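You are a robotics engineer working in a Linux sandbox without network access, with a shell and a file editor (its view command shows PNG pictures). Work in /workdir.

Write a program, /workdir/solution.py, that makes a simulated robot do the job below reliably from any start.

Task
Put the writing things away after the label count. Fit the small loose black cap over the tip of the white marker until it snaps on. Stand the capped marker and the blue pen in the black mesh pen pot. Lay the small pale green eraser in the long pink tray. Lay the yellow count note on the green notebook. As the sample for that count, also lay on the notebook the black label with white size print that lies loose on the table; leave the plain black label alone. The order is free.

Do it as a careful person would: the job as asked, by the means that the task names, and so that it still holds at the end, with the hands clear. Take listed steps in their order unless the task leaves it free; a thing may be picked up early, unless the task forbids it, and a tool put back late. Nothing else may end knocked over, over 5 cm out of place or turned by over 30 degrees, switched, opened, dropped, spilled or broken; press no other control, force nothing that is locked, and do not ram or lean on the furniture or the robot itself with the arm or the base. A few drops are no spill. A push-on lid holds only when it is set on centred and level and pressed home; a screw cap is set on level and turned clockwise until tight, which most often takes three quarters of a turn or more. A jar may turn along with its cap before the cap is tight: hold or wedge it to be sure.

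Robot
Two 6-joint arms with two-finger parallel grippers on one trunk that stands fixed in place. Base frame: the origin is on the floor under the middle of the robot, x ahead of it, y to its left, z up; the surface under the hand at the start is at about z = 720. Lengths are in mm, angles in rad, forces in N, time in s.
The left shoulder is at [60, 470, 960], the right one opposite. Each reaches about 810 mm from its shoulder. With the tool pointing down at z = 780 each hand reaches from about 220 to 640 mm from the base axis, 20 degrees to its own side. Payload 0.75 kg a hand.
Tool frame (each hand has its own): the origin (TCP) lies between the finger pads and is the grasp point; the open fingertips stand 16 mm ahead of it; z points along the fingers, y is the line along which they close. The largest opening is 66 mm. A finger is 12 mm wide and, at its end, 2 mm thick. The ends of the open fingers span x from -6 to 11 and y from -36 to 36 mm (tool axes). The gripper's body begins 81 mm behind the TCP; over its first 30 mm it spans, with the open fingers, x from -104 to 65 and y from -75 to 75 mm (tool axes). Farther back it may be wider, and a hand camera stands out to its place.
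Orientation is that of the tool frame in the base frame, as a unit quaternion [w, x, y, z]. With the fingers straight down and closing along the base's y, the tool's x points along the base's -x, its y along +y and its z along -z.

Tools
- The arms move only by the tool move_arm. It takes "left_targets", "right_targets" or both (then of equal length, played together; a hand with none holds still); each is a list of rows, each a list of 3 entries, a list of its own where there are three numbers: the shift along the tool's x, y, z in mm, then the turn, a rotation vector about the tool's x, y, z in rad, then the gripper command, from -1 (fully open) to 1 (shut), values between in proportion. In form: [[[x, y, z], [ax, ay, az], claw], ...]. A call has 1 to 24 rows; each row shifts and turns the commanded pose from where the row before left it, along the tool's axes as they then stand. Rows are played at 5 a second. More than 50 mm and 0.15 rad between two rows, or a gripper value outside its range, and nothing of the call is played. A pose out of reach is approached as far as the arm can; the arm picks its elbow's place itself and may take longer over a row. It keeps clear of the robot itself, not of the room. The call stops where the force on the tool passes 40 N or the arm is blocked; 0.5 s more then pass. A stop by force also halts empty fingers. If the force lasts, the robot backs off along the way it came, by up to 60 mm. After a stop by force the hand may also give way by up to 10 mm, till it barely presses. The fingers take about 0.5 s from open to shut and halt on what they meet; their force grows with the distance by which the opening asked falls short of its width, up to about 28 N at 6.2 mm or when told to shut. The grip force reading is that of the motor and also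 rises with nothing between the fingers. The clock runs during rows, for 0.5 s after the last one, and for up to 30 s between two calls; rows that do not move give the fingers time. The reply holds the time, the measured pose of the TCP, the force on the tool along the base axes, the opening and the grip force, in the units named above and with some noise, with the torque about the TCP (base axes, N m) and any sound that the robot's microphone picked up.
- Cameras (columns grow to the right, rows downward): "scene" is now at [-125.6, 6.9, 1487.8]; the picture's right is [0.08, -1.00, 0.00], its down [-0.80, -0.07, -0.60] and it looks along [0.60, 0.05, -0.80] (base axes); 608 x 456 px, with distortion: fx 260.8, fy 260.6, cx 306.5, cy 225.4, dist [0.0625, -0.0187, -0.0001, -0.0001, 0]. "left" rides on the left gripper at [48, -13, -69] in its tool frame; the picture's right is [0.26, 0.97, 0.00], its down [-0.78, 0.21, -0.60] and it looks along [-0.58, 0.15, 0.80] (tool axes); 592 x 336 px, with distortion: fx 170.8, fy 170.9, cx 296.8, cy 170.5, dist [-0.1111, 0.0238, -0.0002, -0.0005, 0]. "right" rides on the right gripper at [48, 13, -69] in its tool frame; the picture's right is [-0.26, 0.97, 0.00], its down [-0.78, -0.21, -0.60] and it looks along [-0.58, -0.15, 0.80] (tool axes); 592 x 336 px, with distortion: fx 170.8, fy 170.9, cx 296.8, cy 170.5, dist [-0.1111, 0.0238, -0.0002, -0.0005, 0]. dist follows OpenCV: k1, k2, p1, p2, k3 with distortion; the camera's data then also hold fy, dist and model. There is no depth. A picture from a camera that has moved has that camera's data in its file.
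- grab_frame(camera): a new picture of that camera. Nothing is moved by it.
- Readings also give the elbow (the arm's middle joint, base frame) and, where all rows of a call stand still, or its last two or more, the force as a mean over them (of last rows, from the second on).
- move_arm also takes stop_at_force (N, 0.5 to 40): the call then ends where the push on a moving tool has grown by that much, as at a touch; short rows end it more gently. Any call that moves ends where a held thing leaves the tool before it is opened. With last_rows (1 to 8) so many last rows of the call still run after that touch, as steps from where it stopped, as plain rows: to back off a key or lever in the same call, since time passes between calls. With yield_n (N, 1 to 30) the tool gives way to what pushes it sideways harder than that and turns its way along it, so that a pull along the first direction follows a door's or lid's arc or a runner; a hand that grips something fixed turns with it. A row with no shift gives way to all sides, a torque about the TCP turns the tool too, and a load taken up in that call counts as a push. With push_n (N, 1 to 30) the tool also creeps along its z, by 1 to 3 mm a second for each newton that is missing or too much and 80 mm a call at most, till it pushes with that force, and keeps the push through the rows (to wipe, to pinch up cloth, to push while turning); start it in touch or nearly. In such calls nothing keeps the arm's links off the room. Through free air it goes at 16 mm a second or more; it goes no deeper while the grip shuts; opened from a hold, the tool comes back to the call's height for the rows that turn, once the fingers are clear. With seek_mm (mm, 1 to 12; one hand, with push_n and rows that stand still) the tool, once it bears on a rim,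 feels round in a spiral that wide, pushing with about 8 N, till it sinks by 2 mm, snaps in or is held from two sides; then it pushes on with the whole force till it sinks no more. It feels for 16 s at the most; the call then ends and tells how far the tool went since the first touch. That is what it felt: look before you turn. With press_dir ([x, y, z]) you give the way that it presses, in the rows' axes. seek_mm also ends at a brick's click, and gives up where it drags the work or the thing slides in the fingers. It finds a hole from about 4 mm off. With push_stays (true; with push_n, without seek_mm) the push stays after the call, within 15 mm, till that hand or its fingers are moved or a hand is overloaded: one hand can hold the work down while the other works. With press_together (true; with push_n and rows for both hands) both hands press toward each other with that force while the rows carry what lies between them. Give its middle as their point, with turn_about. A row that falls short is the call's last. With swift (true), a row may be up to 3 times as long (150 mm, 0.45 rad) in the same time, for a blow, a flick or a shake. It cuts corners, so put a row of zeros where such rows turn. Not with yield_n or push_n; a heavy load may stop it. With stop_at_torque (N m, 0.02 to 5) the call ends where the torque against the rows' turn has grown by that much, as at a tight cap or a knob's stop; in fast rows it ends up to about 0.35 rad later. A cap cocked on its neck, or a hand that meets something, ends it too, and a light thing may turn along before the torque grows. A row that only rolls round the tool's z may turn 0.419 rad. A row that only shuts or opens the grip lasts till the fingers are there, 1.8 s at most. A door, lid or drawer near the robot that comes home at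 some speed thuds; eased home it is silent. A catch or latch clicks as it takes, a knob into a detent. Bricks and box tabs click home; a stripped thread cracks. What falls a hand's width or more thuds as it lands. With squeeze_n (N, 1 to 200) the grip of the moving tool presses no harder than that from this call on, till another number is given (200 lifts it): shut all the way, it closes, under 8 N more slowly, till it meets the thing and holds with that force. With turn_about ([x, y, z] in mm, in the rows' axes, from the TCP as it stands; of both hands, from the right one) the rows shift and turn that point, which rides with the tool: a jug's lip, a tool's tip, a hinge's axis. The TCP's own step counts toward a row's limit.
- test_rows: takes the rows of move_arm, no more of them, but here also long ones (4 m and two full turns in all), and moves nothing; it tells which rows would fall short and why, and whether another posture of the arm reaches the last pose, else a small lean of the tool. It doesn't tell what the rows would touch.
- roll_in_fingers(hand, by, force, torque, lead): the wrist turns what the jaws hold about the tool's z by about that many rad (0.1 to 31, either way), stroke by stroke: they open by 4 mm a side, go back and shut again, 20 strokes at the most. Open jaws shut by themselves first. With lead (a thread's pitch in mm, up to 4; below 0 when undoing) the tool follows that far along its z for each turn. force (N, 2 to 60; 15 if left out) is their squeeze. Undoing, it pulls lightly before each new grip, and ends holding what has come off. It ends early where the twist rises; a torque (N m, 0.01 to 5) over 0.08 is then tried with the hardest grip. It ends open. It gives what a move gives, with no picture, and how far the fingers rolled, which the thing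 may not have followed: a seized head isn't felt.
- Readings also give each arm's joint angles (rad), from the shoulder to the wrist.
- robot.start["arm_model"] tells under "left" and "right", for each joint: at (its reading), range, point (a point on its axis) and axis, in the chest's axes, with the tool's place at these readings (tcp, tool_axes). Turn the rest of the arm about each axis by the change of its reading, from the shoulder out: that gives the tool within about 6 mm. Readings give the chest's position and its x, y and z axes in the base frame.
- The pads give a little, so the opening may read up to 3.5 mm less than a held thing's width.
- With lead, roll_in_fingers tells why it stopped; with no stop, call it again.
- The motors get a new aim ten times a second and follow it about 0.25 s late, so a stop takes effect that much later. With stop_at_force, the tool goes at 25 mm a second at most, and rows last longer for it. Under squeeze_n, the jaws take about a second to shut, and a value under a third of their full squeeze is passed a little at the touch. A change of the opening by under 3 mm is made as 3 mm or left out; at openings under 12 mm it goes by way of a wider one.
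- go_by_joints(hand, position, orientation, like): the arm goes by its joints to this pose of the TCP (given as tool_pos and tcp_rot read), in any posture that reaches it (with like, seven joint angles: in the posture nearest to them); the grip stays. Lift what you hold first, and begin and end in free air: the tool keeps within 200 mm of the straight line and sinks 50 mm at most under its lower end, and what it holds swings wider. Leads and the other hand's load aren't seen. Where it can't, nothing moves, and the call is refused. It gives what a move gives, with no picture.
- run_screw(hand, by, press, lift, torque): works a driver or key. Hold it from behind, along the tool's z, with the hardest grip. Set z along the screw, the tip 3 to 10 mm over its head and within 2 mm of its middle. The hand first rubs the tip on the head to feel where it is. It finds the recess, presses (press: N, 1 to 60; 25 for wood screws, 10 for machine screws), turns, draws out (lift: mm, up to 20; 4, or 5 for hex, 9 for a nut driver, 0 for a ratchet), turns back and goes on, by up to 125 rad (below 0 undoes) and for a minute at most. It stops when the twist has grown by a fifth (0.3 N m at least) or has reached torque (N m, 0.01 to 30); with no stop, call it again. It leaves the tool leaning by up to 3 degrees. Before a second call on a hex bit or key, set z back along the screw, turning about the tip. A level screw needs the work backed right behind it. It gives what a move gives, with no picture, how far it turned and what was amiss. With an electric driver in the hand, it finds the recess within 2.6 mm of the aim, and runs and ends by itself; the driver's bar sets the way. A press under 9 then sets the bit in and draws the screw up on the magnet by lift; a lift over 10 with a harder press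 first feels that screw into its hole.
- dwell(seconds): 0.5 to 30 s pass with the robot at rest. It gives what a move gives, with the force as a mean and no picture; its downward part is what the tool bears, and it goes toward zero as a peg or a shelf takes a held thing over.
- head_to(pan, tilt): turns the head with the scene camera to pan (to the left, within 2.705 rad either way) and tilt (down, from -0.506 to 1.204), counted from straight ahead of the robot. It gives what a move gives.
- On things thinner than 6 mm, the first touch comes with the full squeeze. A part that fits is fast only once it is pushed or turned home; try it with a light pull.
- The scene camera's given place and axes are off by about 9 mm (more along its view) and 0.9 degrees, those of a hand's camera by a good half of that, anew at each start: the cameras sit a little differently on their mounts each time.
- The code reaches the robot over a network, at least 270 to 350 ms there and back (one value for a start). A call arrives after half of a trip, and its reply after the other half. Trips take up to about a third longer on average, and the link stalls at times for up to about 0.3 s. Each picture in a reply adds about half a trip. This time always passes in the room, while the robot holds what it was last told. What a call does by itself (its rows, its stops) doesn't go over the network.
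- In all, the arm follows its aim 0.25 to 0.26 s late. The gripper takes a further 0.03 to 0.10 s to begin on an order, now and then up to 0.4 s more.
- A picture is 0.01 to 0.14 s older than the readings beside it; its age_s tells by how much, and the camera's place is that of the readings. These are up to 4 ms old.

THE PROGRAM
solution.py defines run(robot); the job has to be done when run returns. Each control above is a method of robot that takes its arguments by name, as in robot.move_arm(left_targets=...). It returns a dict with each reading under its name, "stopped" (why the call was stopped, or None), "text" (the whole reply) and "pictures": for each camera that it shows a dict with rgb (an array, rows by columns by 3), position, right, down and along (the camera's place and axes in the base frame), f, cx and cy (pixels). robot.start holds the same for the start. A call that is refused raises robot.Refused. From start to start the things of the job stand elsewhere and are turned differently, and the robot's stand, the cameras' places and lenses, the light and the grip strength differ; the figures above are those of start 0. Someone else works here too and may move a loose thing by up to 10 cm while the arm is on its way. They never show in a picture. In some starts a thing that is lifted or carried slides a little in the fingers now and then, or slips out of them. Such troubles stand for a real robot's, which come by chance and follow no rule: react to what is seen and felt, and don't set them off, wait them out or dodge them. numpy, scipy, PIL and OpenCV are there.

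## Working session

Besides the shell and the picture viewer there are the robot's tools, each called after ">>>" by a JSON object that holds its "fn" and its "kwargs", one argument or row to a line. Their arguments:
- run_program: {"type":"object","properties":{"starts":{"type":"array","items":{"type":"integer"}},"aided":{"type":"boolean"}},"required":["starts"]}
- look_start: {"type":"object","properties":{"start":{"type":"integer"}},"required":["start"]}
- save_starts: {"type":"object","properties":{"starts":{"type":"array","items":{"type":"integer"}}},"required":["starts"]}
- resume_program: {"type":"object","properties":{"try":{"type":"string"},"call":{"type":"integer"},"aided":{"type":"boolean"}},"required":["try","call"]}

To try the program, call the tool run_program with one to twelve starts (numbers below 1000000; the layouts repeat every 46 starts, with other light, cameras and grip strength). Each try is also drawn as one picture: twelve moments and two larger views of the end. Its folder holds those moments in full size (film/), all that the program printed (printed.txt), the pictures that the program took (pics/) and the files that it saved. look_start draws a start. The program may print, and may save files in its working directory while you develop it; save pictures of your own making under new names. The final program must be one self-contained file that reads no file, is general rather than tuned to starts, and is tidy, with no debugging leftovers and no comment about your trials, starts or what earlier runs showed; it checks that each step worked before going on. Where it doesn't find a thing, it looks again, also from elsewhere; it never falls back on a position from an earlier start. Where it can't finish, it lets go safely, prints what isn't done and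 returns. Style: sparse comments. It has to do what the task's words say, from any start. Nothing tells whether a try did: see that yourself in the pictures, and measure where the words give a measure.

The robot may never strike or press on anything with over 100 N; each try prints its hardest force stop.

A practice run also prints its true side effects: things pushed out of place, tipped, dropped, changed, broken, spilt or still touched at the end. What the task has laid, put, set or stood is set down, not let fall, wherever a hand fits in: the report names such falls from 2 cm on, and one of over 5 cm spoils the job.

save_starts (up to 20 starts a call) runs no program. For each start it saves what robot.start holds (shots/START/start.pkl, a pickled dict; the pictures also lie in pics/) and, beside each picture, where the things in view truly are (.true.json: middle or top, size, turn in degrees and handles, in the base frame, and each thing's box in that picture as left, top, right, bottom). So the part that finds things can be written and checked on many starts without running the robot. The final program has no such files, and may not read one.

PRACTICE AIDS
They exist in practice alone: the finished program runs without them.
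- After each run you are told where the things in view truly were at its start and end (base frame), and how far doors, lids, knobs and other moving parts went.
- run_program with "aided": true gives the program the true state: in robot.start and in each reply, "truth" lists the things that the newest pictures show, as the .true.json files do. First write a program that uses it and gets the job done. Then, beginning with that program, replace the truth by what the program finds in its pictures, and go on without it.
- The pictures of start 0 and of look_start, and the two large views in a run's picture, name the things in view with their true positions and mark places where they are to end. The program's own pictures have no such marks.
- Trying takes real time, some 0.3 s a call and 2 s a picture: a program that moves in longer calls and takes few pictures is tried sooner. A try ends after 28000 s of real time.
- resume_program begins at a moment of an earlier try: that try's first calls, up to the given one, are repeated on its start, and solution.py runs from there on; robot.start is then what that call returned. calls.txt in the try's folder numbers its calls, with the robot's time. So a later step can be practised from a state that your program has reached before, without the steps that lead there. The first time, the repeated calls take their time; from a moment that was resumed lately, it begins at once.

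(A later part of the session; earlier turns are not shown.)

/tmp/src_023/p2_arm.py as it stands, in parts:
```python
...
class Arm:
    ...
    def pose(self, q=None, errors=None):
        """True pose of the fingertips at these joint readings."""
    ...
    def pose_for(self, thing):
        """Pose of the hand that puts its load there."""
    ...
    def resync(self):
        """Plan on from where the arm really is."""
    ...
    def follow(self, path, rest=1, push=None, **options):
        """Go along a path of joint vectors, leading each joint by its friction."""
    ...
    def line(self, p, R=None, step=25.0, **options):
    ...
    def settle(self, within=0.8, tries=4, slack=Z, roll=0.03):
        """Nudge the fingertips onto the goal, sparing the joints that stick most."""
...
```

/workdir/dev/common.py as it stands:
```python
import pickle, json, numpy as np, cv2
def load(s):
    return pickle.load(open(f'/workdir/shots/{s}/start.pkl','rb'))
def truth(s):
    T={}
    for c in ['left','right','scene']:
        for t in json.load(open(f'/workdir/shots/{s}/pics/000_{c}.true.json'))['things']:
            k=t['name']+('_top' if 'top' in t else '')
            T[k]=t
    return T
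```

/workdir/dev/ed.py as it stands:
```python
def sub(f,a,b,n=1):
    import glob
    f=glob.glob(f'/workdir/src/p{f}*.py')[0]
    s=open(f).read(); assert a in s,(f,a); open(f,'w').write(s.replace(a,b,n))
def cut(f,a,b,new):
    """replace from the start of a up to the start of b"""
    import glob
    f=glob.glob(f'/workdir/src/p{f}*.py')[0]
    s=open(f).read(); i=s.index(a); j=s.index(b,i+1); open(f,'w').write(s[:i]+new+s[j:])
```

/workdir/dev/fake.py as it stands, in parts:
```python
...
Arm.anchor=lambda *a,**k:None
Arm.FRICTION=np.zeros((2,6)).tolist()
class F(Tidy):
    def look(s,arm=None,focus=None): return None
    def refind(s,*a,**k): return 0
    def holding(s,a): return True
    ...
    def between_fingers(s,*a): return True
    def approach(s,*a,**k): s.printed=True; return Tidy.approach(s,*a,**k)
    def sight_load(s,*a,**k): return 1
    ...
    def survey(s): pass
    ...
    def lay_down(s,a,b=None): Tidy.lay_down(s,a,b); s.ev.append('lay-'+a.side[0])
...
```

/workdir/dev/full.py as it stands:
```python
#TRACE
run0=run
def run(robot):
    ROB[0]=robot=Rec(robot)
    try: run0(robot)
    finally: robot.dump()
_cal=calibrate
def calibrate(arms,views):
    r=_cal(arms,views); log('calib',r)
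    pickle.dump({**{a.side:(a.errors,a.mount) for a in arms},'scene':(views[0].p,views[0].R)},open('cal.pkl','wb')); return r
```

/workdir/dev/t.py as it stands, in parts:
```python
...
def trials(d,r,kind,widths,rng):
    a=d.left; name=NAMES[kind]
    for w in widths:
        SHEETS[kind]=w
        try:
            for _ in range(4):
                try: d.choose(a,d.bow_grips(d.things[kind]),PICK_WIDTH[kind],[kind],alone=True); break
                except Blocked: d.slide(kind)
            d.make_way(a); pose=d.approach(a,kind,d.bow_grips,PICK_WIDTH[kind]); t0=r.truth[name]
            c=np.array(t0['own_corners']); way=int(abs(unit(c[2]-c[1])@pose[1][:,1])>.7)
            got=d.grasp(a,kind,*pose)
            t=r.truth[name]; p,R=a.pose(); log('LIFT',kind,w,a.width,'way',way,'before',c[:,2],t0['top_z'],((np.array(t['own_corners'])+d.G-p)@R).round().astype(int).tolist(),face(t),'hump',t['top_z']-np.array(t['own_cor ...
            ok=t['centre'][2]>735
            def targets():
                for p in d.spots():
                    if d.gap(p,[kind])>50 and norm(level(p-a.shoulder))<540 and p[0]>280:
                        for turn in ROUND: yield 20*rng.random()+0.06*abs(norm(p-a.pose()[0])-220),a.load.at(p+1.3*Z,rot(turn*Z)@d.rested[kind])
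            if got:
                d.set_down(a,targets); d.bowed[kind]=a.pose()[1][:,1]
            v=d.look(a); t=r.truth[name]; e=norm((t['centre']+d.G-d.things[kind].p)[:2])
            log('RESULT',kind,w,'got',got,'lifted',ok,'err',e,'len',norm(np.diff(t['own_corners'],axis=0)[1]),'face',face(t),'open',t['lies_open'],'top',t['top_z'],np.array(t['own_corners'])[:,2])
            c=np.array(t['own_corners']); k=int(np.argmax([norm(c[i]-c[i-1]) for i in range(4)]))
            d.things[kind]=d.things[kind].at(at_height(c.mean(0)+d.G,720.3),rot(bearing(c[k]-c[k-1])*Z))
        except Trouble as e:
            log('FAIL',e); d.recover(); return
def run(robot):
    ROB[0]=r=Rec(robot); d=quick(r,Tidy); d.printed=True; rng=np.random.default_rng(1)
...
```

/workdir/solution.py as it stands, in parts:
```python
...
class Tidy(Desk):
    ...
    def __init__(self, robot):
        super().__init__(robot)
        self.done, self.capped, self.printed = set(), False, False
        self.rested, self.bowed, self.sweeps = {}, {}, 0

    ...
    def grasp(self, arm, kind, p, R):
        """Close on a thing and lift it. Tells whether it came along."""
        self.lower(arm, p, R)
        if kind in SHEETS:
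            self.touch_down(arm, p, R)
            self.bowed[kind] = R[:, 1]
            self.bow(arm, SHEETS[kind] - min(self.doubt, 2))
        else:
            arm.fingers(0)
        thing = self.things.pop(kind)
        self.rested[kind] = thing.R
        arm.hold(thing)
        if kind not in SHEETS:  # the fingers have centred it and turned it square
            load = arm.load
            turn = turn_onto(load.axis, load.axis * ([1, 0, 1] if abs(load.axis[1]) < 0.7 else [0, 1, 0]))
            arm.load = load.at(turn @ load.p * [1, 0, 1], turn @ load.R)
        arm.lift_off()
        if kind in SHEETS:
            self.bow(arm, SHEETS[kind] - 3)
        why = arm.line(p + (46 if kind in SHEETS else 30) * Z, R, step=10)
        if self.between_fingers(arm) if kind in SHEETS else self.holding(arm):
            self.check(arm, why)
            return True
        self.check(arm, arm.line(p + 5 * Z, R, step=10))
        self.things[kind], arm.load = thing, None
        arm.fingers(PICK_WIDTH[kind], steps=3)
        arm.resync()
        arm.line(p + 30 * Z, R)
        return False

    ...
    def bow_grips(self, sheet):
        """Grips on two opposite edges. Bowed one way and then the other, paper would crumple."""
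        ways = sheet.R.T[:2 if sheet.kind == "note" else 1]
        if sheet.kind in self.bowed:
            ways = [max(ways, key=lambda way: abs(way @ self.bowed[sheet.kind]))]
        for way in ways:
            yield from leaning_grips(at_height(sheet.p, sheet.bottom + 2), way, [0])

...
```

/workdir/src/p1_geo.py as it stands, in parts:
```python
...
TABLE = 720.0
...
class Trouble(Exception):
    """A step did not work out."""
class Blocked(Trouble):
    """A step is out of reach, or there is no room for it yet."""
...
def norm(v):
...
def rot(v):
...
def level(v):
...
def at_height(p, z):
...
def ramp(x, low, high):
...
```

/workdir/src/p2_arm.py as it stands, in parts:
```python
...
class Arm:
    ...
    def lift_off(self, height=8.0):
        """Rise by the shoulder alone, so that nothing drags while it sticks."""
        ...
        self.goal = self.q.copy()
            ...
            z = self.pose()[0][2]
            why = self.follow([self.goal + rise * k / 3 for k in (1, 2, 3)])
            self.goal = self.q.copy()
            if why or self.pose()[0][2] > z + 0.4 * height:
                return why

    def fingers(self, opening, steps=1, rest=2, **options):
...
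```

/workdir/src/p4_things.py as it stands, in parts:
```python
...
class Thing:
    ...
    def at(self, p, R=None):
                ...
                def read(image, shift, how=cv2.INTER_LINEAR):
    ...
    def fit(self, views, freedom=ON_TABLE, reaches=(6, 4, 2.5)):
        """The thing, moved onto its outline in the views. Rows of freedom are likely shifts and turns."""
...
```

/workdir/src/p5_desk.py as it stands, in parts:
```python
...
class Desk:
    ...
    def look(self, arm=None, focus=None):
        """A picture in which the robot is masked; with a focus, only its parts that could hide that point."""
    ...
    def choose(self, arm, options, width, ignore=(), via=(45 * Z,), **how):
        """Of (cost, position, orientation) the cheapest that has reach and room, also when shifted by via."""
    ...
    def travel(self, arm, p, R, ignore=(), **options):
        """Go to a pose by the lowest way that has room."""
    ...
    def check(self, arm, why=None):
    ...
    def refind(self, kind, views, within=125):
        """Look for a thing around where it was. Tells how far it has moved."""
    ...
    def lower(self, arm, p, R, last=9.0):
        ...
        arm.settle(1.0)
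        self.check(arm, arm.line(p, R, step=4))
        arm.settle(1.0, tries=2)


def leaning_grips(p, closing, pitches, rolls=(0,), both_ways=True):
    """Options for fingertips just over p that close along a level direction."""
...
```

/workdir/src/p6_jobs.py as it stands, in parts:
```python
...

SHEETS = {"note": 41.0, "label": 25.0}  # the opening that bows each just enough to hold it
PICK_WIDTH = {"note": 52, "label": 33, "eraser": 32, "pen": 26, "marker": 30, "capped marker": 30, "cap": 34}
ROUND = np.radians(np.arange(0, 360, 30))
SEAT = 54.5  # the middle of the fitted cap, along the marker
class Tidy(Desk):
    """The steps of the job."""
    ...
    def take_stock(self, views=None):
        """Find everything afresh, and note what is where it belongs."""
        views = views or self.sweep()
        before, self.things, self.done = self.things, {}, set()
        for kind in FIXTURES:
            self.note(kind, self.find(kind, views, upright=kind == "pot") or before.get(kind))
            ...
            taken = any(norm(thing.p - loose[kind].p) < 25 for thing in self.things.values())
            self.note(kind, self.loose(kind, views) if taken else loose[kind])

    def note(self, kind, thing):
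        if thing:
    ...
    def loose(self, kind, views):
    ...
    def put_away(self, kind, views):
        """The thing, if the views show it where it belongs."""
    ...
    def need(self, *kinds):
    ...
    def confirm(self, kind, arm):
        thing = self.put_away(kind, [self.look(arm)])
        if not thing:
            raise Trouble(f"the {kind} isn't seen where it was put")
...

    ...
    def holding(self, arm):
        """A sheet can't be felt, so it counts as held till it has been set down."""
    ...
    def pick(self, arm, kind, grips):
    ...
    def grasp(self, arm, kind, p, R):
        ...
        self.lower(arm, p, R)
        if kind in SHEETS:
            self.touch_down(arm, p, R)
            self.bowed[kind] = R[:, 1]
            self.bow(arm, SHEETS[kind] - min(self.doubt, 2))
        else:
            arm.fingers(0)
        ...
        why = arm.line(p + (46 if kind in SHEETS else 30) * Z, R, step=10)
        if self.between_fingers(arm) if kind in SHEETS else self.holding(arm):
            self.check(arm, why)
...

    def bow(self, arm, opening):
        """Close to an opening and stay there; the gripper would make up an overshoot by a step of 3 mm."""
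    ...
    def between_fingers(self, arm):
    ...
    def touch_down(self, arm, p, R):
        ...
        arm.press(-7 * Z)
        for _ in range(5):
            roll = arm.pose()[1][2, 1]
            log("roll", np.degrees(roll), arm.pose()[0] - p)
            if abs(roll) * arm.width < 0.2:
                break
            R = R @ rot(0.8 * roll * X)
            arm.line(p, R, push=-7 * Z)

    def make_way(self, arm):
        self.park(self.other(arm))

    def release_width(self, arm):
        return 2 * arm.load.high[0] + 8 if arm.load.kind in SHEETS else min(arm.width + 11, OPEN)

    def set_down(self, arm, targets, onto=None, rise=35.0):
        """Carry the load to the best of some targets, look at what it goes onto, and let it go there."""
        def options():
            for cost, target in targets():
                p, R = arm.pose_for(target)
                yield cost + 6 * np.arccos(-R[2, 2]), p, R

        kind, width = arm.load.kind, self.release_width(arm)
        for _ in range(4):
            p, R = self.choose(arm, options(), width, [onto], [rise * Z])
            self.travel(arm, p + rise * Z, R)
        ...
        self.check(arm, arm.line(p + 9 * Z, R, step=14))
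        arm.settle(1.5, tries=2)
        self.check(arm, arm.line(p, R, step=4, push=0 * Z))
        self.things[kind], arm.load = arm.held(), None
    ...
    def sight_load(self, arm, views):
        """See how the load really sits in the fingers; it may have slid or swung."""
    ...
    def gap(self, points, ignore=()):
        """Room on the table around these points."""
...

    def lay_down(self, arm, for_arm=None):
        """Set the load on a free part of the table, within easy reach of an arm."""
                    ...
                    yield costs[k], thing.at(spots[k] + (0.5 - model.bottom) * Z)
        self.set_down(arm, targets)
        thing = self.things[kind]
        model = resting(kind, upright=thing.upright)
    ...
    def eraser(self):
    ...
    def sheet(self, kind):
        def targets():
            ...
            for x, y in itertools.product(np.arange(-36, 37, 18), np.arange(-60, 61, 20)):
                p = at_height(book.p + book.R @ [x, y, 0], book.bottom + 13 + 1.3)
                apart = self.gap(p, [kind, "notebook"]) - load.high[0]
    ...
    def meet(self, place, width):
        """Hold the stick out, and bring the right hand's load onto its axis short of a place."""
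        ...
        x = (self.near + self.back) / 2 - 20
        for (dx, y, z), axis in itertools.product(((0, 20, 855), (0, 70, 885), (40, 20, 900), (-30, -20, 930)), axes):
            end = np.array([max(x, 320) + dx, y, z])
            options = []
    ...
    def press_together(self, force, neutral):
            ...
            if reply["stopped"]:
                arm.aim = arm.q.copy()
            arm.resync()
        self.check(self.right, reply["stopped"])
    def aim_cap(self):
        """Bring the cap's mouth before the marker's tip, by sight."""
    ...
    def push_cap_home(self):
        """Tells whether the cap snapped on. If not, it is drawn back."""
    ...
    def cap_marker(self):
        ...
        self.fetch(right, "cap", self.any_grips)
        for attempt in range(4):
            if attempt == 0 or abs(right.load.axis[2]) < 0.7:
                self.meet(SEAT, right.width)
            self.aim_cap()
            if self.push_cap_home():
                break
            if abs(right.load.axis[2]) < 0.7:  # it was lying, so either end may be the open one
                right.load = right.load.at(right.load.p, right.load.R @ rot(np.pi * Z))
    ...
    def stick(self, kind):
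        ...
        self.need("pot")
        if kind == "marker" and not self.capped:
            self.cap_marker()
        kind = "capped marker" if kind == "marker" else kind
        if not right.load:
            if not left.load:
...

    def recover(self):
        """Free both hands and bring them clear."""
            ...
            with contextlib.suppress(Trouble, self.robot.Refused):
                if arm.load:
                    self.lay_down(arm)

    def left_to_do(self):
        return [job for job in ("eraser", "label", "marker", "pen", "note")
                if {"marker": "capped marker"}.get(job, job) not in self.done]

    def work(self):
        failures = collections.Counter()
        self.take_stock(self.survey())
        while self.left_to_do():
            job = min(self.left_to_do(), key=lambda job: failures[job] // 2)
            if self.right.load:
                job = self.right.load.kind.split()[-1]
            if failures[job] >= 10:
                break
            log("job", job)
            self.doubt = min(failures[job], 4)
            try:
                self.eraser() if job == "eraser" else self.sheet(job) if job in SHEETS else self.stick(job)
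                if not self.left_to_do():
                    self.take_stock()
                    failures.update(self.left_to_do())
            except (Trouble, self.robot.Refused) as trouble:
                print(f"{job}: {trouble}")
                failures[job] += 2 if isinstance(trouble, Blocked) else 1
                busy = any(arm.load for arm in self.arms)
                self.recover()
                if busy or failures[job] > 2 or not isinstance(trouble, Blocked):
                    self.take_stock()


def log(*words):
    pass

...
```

View /workdir/dev/v/a.png

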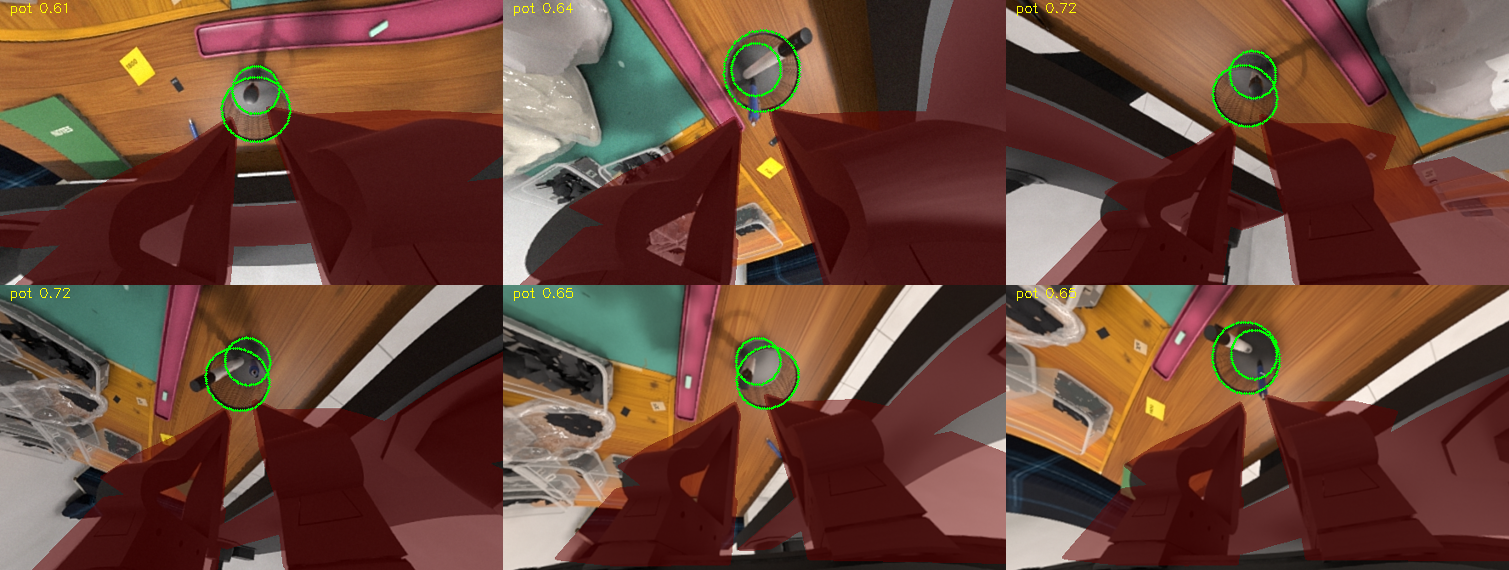

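```bash
cd /workdir; grep -h "lowered" runs/02[0-4]_*/dbg.txt | sed -E 's/.*miss \[//; s/\]//' | awk '{print $3}' | sort -g | awk '{a[NR]=$1} END{print NR,a[1],a[int(NR*.05)],a[int(NR*.5)],a[int(NR*.95)],a[NR-3],a[NR-2],a[NR-1],a[NR]}'; python3 - <<'E'
import sys; sys.path.insert(0,'dev')
from ed import *
sub(6,'''            self.bow(arm, SHEETS[kind] - min(self.doubt, 2))
''','''            self.nip(arm, SHEETS[kind] - 1.5 * min(self.doubt, 3))
''')
cut(6,'''        if kind in SHEETS:
            self.bow(arm, SHEETS[kind] - 3)''','''        if self.between_fingers(arm) if''','''        if kind == "note":  # it arches upward and can take a little more; the label would sag
            self.nip(arm, SHEETS[kind] - 2.5)
        above = p + (46 if kind in SHEETS else 30) * Z
        why = arm.line(above, R, step=10) and arm.line(above, R, step=10)
''')
sub(6,'def bow(self, arm, opening):','def nip(self, arm, opening):')
cut(6,'''        for _ in range(4):
            p, R = self.choose(arm, options(), width''','''        arm.settle(1.5, tries=2)
        self.check(arm, arm.line(p, R, step=4, push''','''        for _ in range(5):
            p, R = self.choose(arm, options(), width, [onto], [rise * Z])
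            self.travel(arm, p + rise * Z, R)
            if onto:
                old, load, views = self.things[onto], arm.load, [self.look(arm)]
                if not self.holding(arm):
                    raise Trouble(f"the {kind} slipped out")
                moved = self.refind(onto, views)
                if onto == "pot":
                    self.sight_load(arm, views)
                if moved > (25 if onto == "notebook" else 8):
                    continue
                p, R = arm.pose_for(load.at(p + R @ load.p + self.things[onto].p - old.p, R @ load.R))
            if onto == "pot":
                self.check(arm, arm.line(p + 104 * Z, R, step=12))
                arm.settle(1.5)
            self.check(arm, arm.line(p + 9 * Z, R, step=14))
            if onto != "pot" or self.things[onto].fit([self.look(arm)]).match > 0.33:
                break
            self.check(arm, arm.line(p + rise * Z, R, step=14))
        else:
            raise Trouble(f"the {onto} keeps moving")
''')
sub(6,'book.bottom + 13 + 1.3)','book.bottom + 13 + 5)')
sub(2,'''            why = self.follow([self.goal + rise * k / 3 for k in (1, 2, 3)])
            self.goal = self.q.copy()
            if why or self.pose()[0][2] > z + 0.4 * height:
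                return why
''','''            self.follow([self.goal + rise * k / 3 for k in (1, 2, 3)])
            self.goal = self.q.copy()
            if self.pose()[0][2] > z + 0.4 * height:
                break
''')
sub(5,'''        arm.settle(1.0, tries=2)
''','''        arm.settle(1.0, tries=2)
        if arm.pose()[0][2] > p[2] + 4:
            raise Trouble(f"something is under the {arm.side} hand")
''')
sub(6,'''                if not self.left_to_do():
                    self.take_stock()
                    failures.update(self.left_to_do())
''','''                failures[job] += 1
                self.take_stock()
''')
E
sed -n '/def work/,$p' src/p6_jobs.py
```

```text
243 -3.1 -1.9 -0.3 1.1 1.7 1.7 1.7 6.6
    def work(self):
        failures = collections.Counter()
        self.take_stock(self.survey())
        while self.left_to_do():
            job = min(self.left_to_do(), key=lambda job: failures[job] // 2)
            if self.right.load:
                job = self.right.load.kind.split()[-1]
            if failures[job] >= 10:
                break
            log("job", job)
            self.doubt = min(failures[job], 4)
            try:
                self.eraser() if job == "eraser" else self.sheet(job) if job in SHEETS else self.stick(job)
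                failures[job] += 1
                self.take_stock()
            except (Trouble, self.robot.Refused) as trouble:
                print(f"{job}: {trouble}")
                failures[job] += 2 if isinstance(trouble, Blocked) else 1
                busy = any(arm.load for arm in self.arms)
                self.recover()
                if busy or failures[job] > 2 or not isinstance(trouble, Blocked):
                    self.take_stock()


def log(*words):
    pass


def run(robot):
    tidy = Tidy(robot)
    try:
        tidy.work()
    except (Trouble, robot.Refused) as trouble:
        print("Stopped:", trouble)
    tidy.recover()
    for arm in tidy.arms:
        with contextlib.suppress(Trouble, robot.Refused):
            tidy.park(arm)
    print("Not done: " + ", ".join(tidy.left_to_do()) if tidy.left_to_do() else "Everything is put away.")
```

```bash
cd /workdir; python3 - <<'E'
import sys; sys.path.insert(0,'dev')
from ed import *
sub(6,'''SHEETS = {''','''JOBS = ("eraser", "label", "capped marker", "pen", "note")
SHEETS = {''')
sub(6,'''        before, self.things, self.done = self.things, {}, set()
''','''        before = {kind: thing for kind, thing in self.things.items() if kind not in self.done}
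        self.things, self.done = {}, set()
''')
sub(6,'''            self.note(kind, self.loose(kind, views) if taken else loose[kind])
''','''            self.note(kind, self.loose(kind, views) if taken else loose[kind])
        self.things = {**before, **self.things}
''')
sub(6,'''        thing = self.put_away(kind, [self.look(arm)])
''','''        del self.things[kind]
        thing = self.put_away(kind, [self.look(arm)])
''')
cut(6,'''    def lay_down(self''','''        self.set_down(arm, targets)
''','''    def lay_down(self, arm, for_arm=None, tilts=(0,)):
        """Set the load on a free part of the table, within easy reach of an arm."""
        kind, for_arm = arm.load.kind, for_arm or arm
        spots = self.spots()

        def targets():
            for turn, tilt in itertools.product(ROUND, tilts):
                thing = arm.load.at(np.zeros(3), rot(turn * Z) @ self.rested[kind] @ rot(-tilt * Y))
                ends = np.linspace(-1, 1, 7)[:, None, None] * thing.high[0] * level(thing.axis)
                gaps = self.gap(spots + ends).min(0)
                far = np.linalg.norm(spots - at_height(for_arm.shoulder, TABLE), axis=1)
                costs = 8 * ramp(gaps, 50, 15) + 0.15 * np.maximum(far - 530, 0) + 5 * ramp(spots[:, 0], 300, 240)
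                costs += 0.005 * np.linalg.norm(spots - arm.pose()[0], axis=1) + 1 - np.cos(turn) + 40 * tilt
                height = (4 if kind in SHEETS else 0.5) - thing.bottom
                for k in np.flatnonzero(gaps > 12):
                    yield costs[k], thing.at(spots[k] + height * Z)

''')
cut(6,'''        def targets():
            book, load = self.things["notebook"]''','''        for _ in range(5):
            with contextlib.suppress(Blocked):
                self.pick(self.left, kind''','''        def targets():
            book, load = self.things["notebook"], self.left.load
            for x, y in itertools.product(np.arange(-36, 37, 18), np.arange(-60, 61, 20)):
                p = at_height(book.p + book.R @ [x, y, 0], book.bottom + 13 + 5)
                apart = self.gap(p, [kind, "notebook"]) - load.high[0]
                for turn in ROUND:
                    yield (0.02 * np.hypot(x, y) + 20 * ramp(apart, 30, 0) + 1 - np.cos(turn),
                           load.at(p, rot(turn * Z) @ self.rested[kind]))

        sheet = self.need(kind, "notebook")
        if self.gap(sheet.p, ["notebook", *SHEETS]) < sheet.high[1] - 3:
            raise Blocked(f"something lies on the {kind}")
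''')
sub(6,'''        for (dx, y, z), axis in itertools.product(((0, 20, 855), (0, 70, 885), (40, 20, 900), (-30, -20, 930)), axes):
''','''        places = list(itertools.product(((0, 20, 855), (0, 70, 885), (40, 20, 900), (-30, -20, 930)), axes))
        if self.doubt:
            self.dice.shuffle(places)
        for (dx, y, z), axis in places:
''')
sub(6,'''                arm.aim = arm.q.copy()
            arm.resync()''','''                arm.aim, arm.adrift = arm.q.copy(), True
            arm.resync()''')
sub(6,'''        for attempt in range(4):
            if attempt == 0 or abs(right.load.axis[2]) < 0.7:
                self.meet(SEAT, right.width)
            self.aim_cap()
            if self.push_cap_home():
                break
''','''        for _ in range(4):
            self.meet(SEAT, right.width)
            self.aim_cap()
            if self.push_cap_home():
                break
            self.doubt += 1
''')
sub(6,'''        if kind == "marker" and not self.capped:
            self.cap_marker()
        kind = "capped marker" if kind == "marker" else kind
''','''        if kind == "capped marker" and not self.capped:
            self.cap_marker()
''')
sub(6,'def recover(self):','def recover(self, tilts=(0,)):')
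sub(6,'''                if arm.load:
                    self.lay_down(arm)
''','''                if arm.load:
                    self.lay_down(arm, tilts=tilts)
''')
cut(6,'''    def left_to_do(self):''','''def log(''','''    def left_to_do(self):
        return [job for job in JOBS if job not in self.done]

    def work(self):
        tries = collections.Counter()
        self.take_stock(self.survey())
        while self.left_to_do():
            held = [arm.load.kind if arm.load.kind in JOBS else "capped marker" for arm in self.arms if arm.load]
            job = min(held or self.left_to_do(), key=lambda job: tries[job] // 2)
            if tries[job] >= 10:
                break
            log("job", job)
            self.doubt = min(tries[job], 4)
            tries[job] += 1
            try:
                if job == "eraser":
                    self.eraser()
                elif job in SHEETS:
                    self.sheet(job)
                else:
                    self.stick(job)
            except (Trouble, self.robot.Refused) as trouble:
                print(f"{job}: {trouble}")
                if isinstance(trouble, Blocked):  # another job may make room
                    tries[job] += 1
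                self.recover()
            with contextlib.suppress(Trouble, self.robot.Refused):
                self.take_stock()


''')
sub(6,'''    tidy.recover()
    for arm''','''    tidy.recover(tilts=(0, 0.5, 0.8, 1.2))
    for arm''')
s=open('dev/fake.py').read()
s=s.replace("    def look(s,arm=None,focus=None): return None\n","    def look(s,arm=None,focus=None): return None\n")
s=s.replace("Arm.FRICTION=","def _fit(s,*a,**k):\n    s.match=1; return s\nThing.fit=_fit\nArm.FRICTION=")
s=s.replace("s.printed=True; return Tidy.approach","s.printed=True; return Tidy.approach")
open('dev/fake.py','w').write(s)
E
cd dev; export OMP_NUM_THREADS=1; (python3 fake.py $(seq 0 19) > f0.txt 2>&1 & python3 fake.py $(seq 20 39) > f1.txt 2>&1; wait); cat f0.txt f1.txt | sed -E 's/\([^)]*\)//g' | cut -c1-170
```

```text
0 r:eras eras! slide l:labe labe! r:mark lay-r l:mark r:cap capp! l:pen pen! slide l:note note!  [113, 1066] 7
1 r:eras eras! slide l:labe labe! l:mark r:cap capp! l:pen pen! slide l:note note!  [101, 947] 7
2 r:eras eras! slide l:labe labe! l:mark r:cap capp! l:pen pen! l:note note!  [95, 866] 4
3 r:eras eras! slide l:labe labe! l:mark r:cap capp! l:pen pen! l:note note!  [95, 866] 4
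label: there is no way to slide the label
4 r:eras eras! slide l:mark r:cap capp! r:pen lay-r l:pen pen! l:note note! slide l:labe labe!  [115, 1102] 17
5 r:eras eras! slide l:labe labe! l:mark r:cap capp! l:pen pen! l:note note!  [95, 925] 4
6 r:eras eras! slide l:labe labe! l:mark r:cap capp! l:pen pen! slide l:note note!  [101, 940] 6
7 r:eras eras! slide slide l:labe labe! r:mark lay-r l:mark r:cap capp! r:pen lay-r l:pen pen! slide l:note note!  [129, 1212] 7
label: there is no way to slide the label
8 r:eras eras! slide r:mark lay-r l:mark r:cap capp! l:pen pen! slide l:note note! slide l:labe labe!  [121, 1102] 8
9 r:eras eras! slide l:labe labe! l:mark r:cap capp! l:pen pen! l:note note!  [95, 909] 6
10 r:eras eras! slide l:labe labe! l:mark r:cap capp! l:pen pen! slide l:note note!  [101, 868] 6
11 r:eras eras! slide slide slide l:labe labe! r:mark lay-r l:mark r:cap capp! r:pen lay-r l:pen pen! slide l:note note!  [135, 1168] 7
12 r:eras eras! slide l:labe labe! l:mark r:cap capp! l:pen lay-l l:pen pen! slide l:note note!  [111, 996] 7
13 r:eras eras! slide l:labe labe! r:mark lay-r l:mark r:cap capp! r:pen lay-r l:pen pen! slide l:note note!  [123, 1138] 6
14 r:eras eras! slide l:labe labe! l:mark r:cap capp! l:pen pen! l:note note!  [95, 902] 3
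15 r:eras eras! slide l:labe labe! l:mark r:cap capp! r:pen lay-r l:pen pen! slide l:note note!  [111, 989] 5
label: there is no way to slide the label
16 r:eras eras! slide l:mark r:cap capp! r:pen lay-r l:pen pen! slide l:note note! slide l:labe labe!  [121, 1177] 6
label: there is no way to slide the label
17 r:eras eras! slide l:mark r:cap capp! l:pen pen! slide l:note note! slide l:labe labe!  [111, 997] 5
18 r:eras eras! slide l:labe labe! r:mark lay-r l:mark r:cap capp! l:pen pen! slide l:note note!  [113, 1055] 6
19 r:eras eras! slide l:labe labe! r:mark lay-r l:mark r:cap capp! l:pen pen! slide l:note note!  [113, 1137] 6
20 r:eras eras! slide l:labe labe! l:mark r:cap capp! r:pen lay-r l:pen pen! slide l:note note!  [111, 1027] 23
label: there is no way to slide the label
21 r:eras eras! slide r:mark lay-r l:mark r:cap capp! l:pen pen! slide l:note note! slide l:labe labe!  [121, 1150] 8
22 r:eras eras! slide l:labe labe! r:mark lay-r l:mark r:cap capp! l:pen pen! slide l:note note!  [113, 1062] 7
23 r:eras eras! slide l:labe labe! l:mark r:cap capp! l:pen pen! slide l:note note!  [101, 929] 9
24 r:eras eras! slide slide l:labe labe! r:mark lay-r l:mark r:cap capp! l:pen pen! slide l:note note!  [119, 1124] 7
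25 r:eras eras! slide l:labe labe! r:mark lay-r l:mark r:cap capp! l:pen pen! slide l:note note!  [113, 1051] 7
26 r:eras eras! slide l:labe labe! l:mark r:cap capp! l:pen lay-l l:pen pen! slide l:note note!  [111, 936] 17
label: there is no way to slide the label
27 r:eras eras! slide r:mark lay-r l:mark r:cap capp! l:pen pen! slide l:note note! slide l:labe labe!  [121, 1093] 7
28 r:eras eras! slide l:labe labe! l:mark r:cap capp! l:pen pen! slide l:note note!  [101, 908] 8
29 r:eras eras! slide l:labe labe! l:mark r:cap capp! l:pen lay-l l:pen pen! l:note note!  [105, 991] 5
30 r:eras eras! slide l:labe labe! r:mark lay-r l:mark r:cap capp! l:pen pen! slide l:note note!  [113, 1039] 5
31 r:eras eras! slide l:labe labe! l:mark r:cap capp! l:pen pen! slide l:note note!  [101, 940] 4
32 r:eras eras! slide l:labe labe! r:mark lay-r l:mark r:cap capp! l:pen pen! slide l:note note!  [113, 1037] 5
33 r:eras eras! slide l:labe labe! l:mark r:cap capp! l:pen pen! slide l:note note!  [101, 977] 6
34 r:eras eras! slide l:labe labe! l:mark r:cap capp! l:pen pen! slide l:note note!  [101, 930] 7
35 r:eras eras! slide l:labe labe! r:mark lay-r l:mark r:cap capp! l:pen pen! slide l:note note!  [113, 1011] 5
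36 r:eras eras! slide l:labe labe! l:mark r:cap capp! r:pen lay-r l:pen pen! slide l:note note!  [111, 1041] 7
37 r:eras eras! slide l:labe labe! l:mark r:cap capp! l:pen pen! l:note note!  [95, 865] 4
38 r:eras eras! slide l:labe labe! l:mark r:cap capp! l:pen pen! l:note note!  [95, 886] 8
39 r:eras eras! slide l:labe labe! l:mark r:cap capp! l:pen pen! slide l:note note!  [101, 938] 4
```

```bash
cd /workdir; python3 - <<'E'
import sys; sys.path.insert(0,'dev')
from ed import *
sub(6,'''            self.bowed[kind] = R[:, 1]
            self.nip(arm, SHEETS[kind] - 1.5 * min(self.doubt, 3))
''','''            self.nip(arm, SHEETS[kind] - 1.5 * min(len(self.nipped[kind]), 3))
            self.nipped[kind].append(R[:, 1])
''')
sub(6,'''self.rested, self.bowed, self.sweeps = {}, {}, 0''','''self.rested, self.nipped, self.sweeps = {}, {kind: [] for kind in SHEETS}, 0''')
sub(6,'''        if sheet.kind in self.bowed:
            ways = [max(ways, key=lambda way: abs(way @ self.bowed[sheet.kind]))]
''','''        if self.nipped[sheet.kind]:
            ways = [max(ways, key=lambda way: abs(way @ self.nipped[sheet.kind][-1]))]
''')
s=open('dev/t.py').read().replace("d.bowed[kind]=a.pose()[1][:,1]","d.nipped[kind]=[a.pose()[1][:,1]]")
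open('dev/t.py','w').write(s)
E
python3 dev/mk.py dev/full.py; python3 -c "import ast;ast.parse(open('solution.py').read())"
```

```text
(no output)
```

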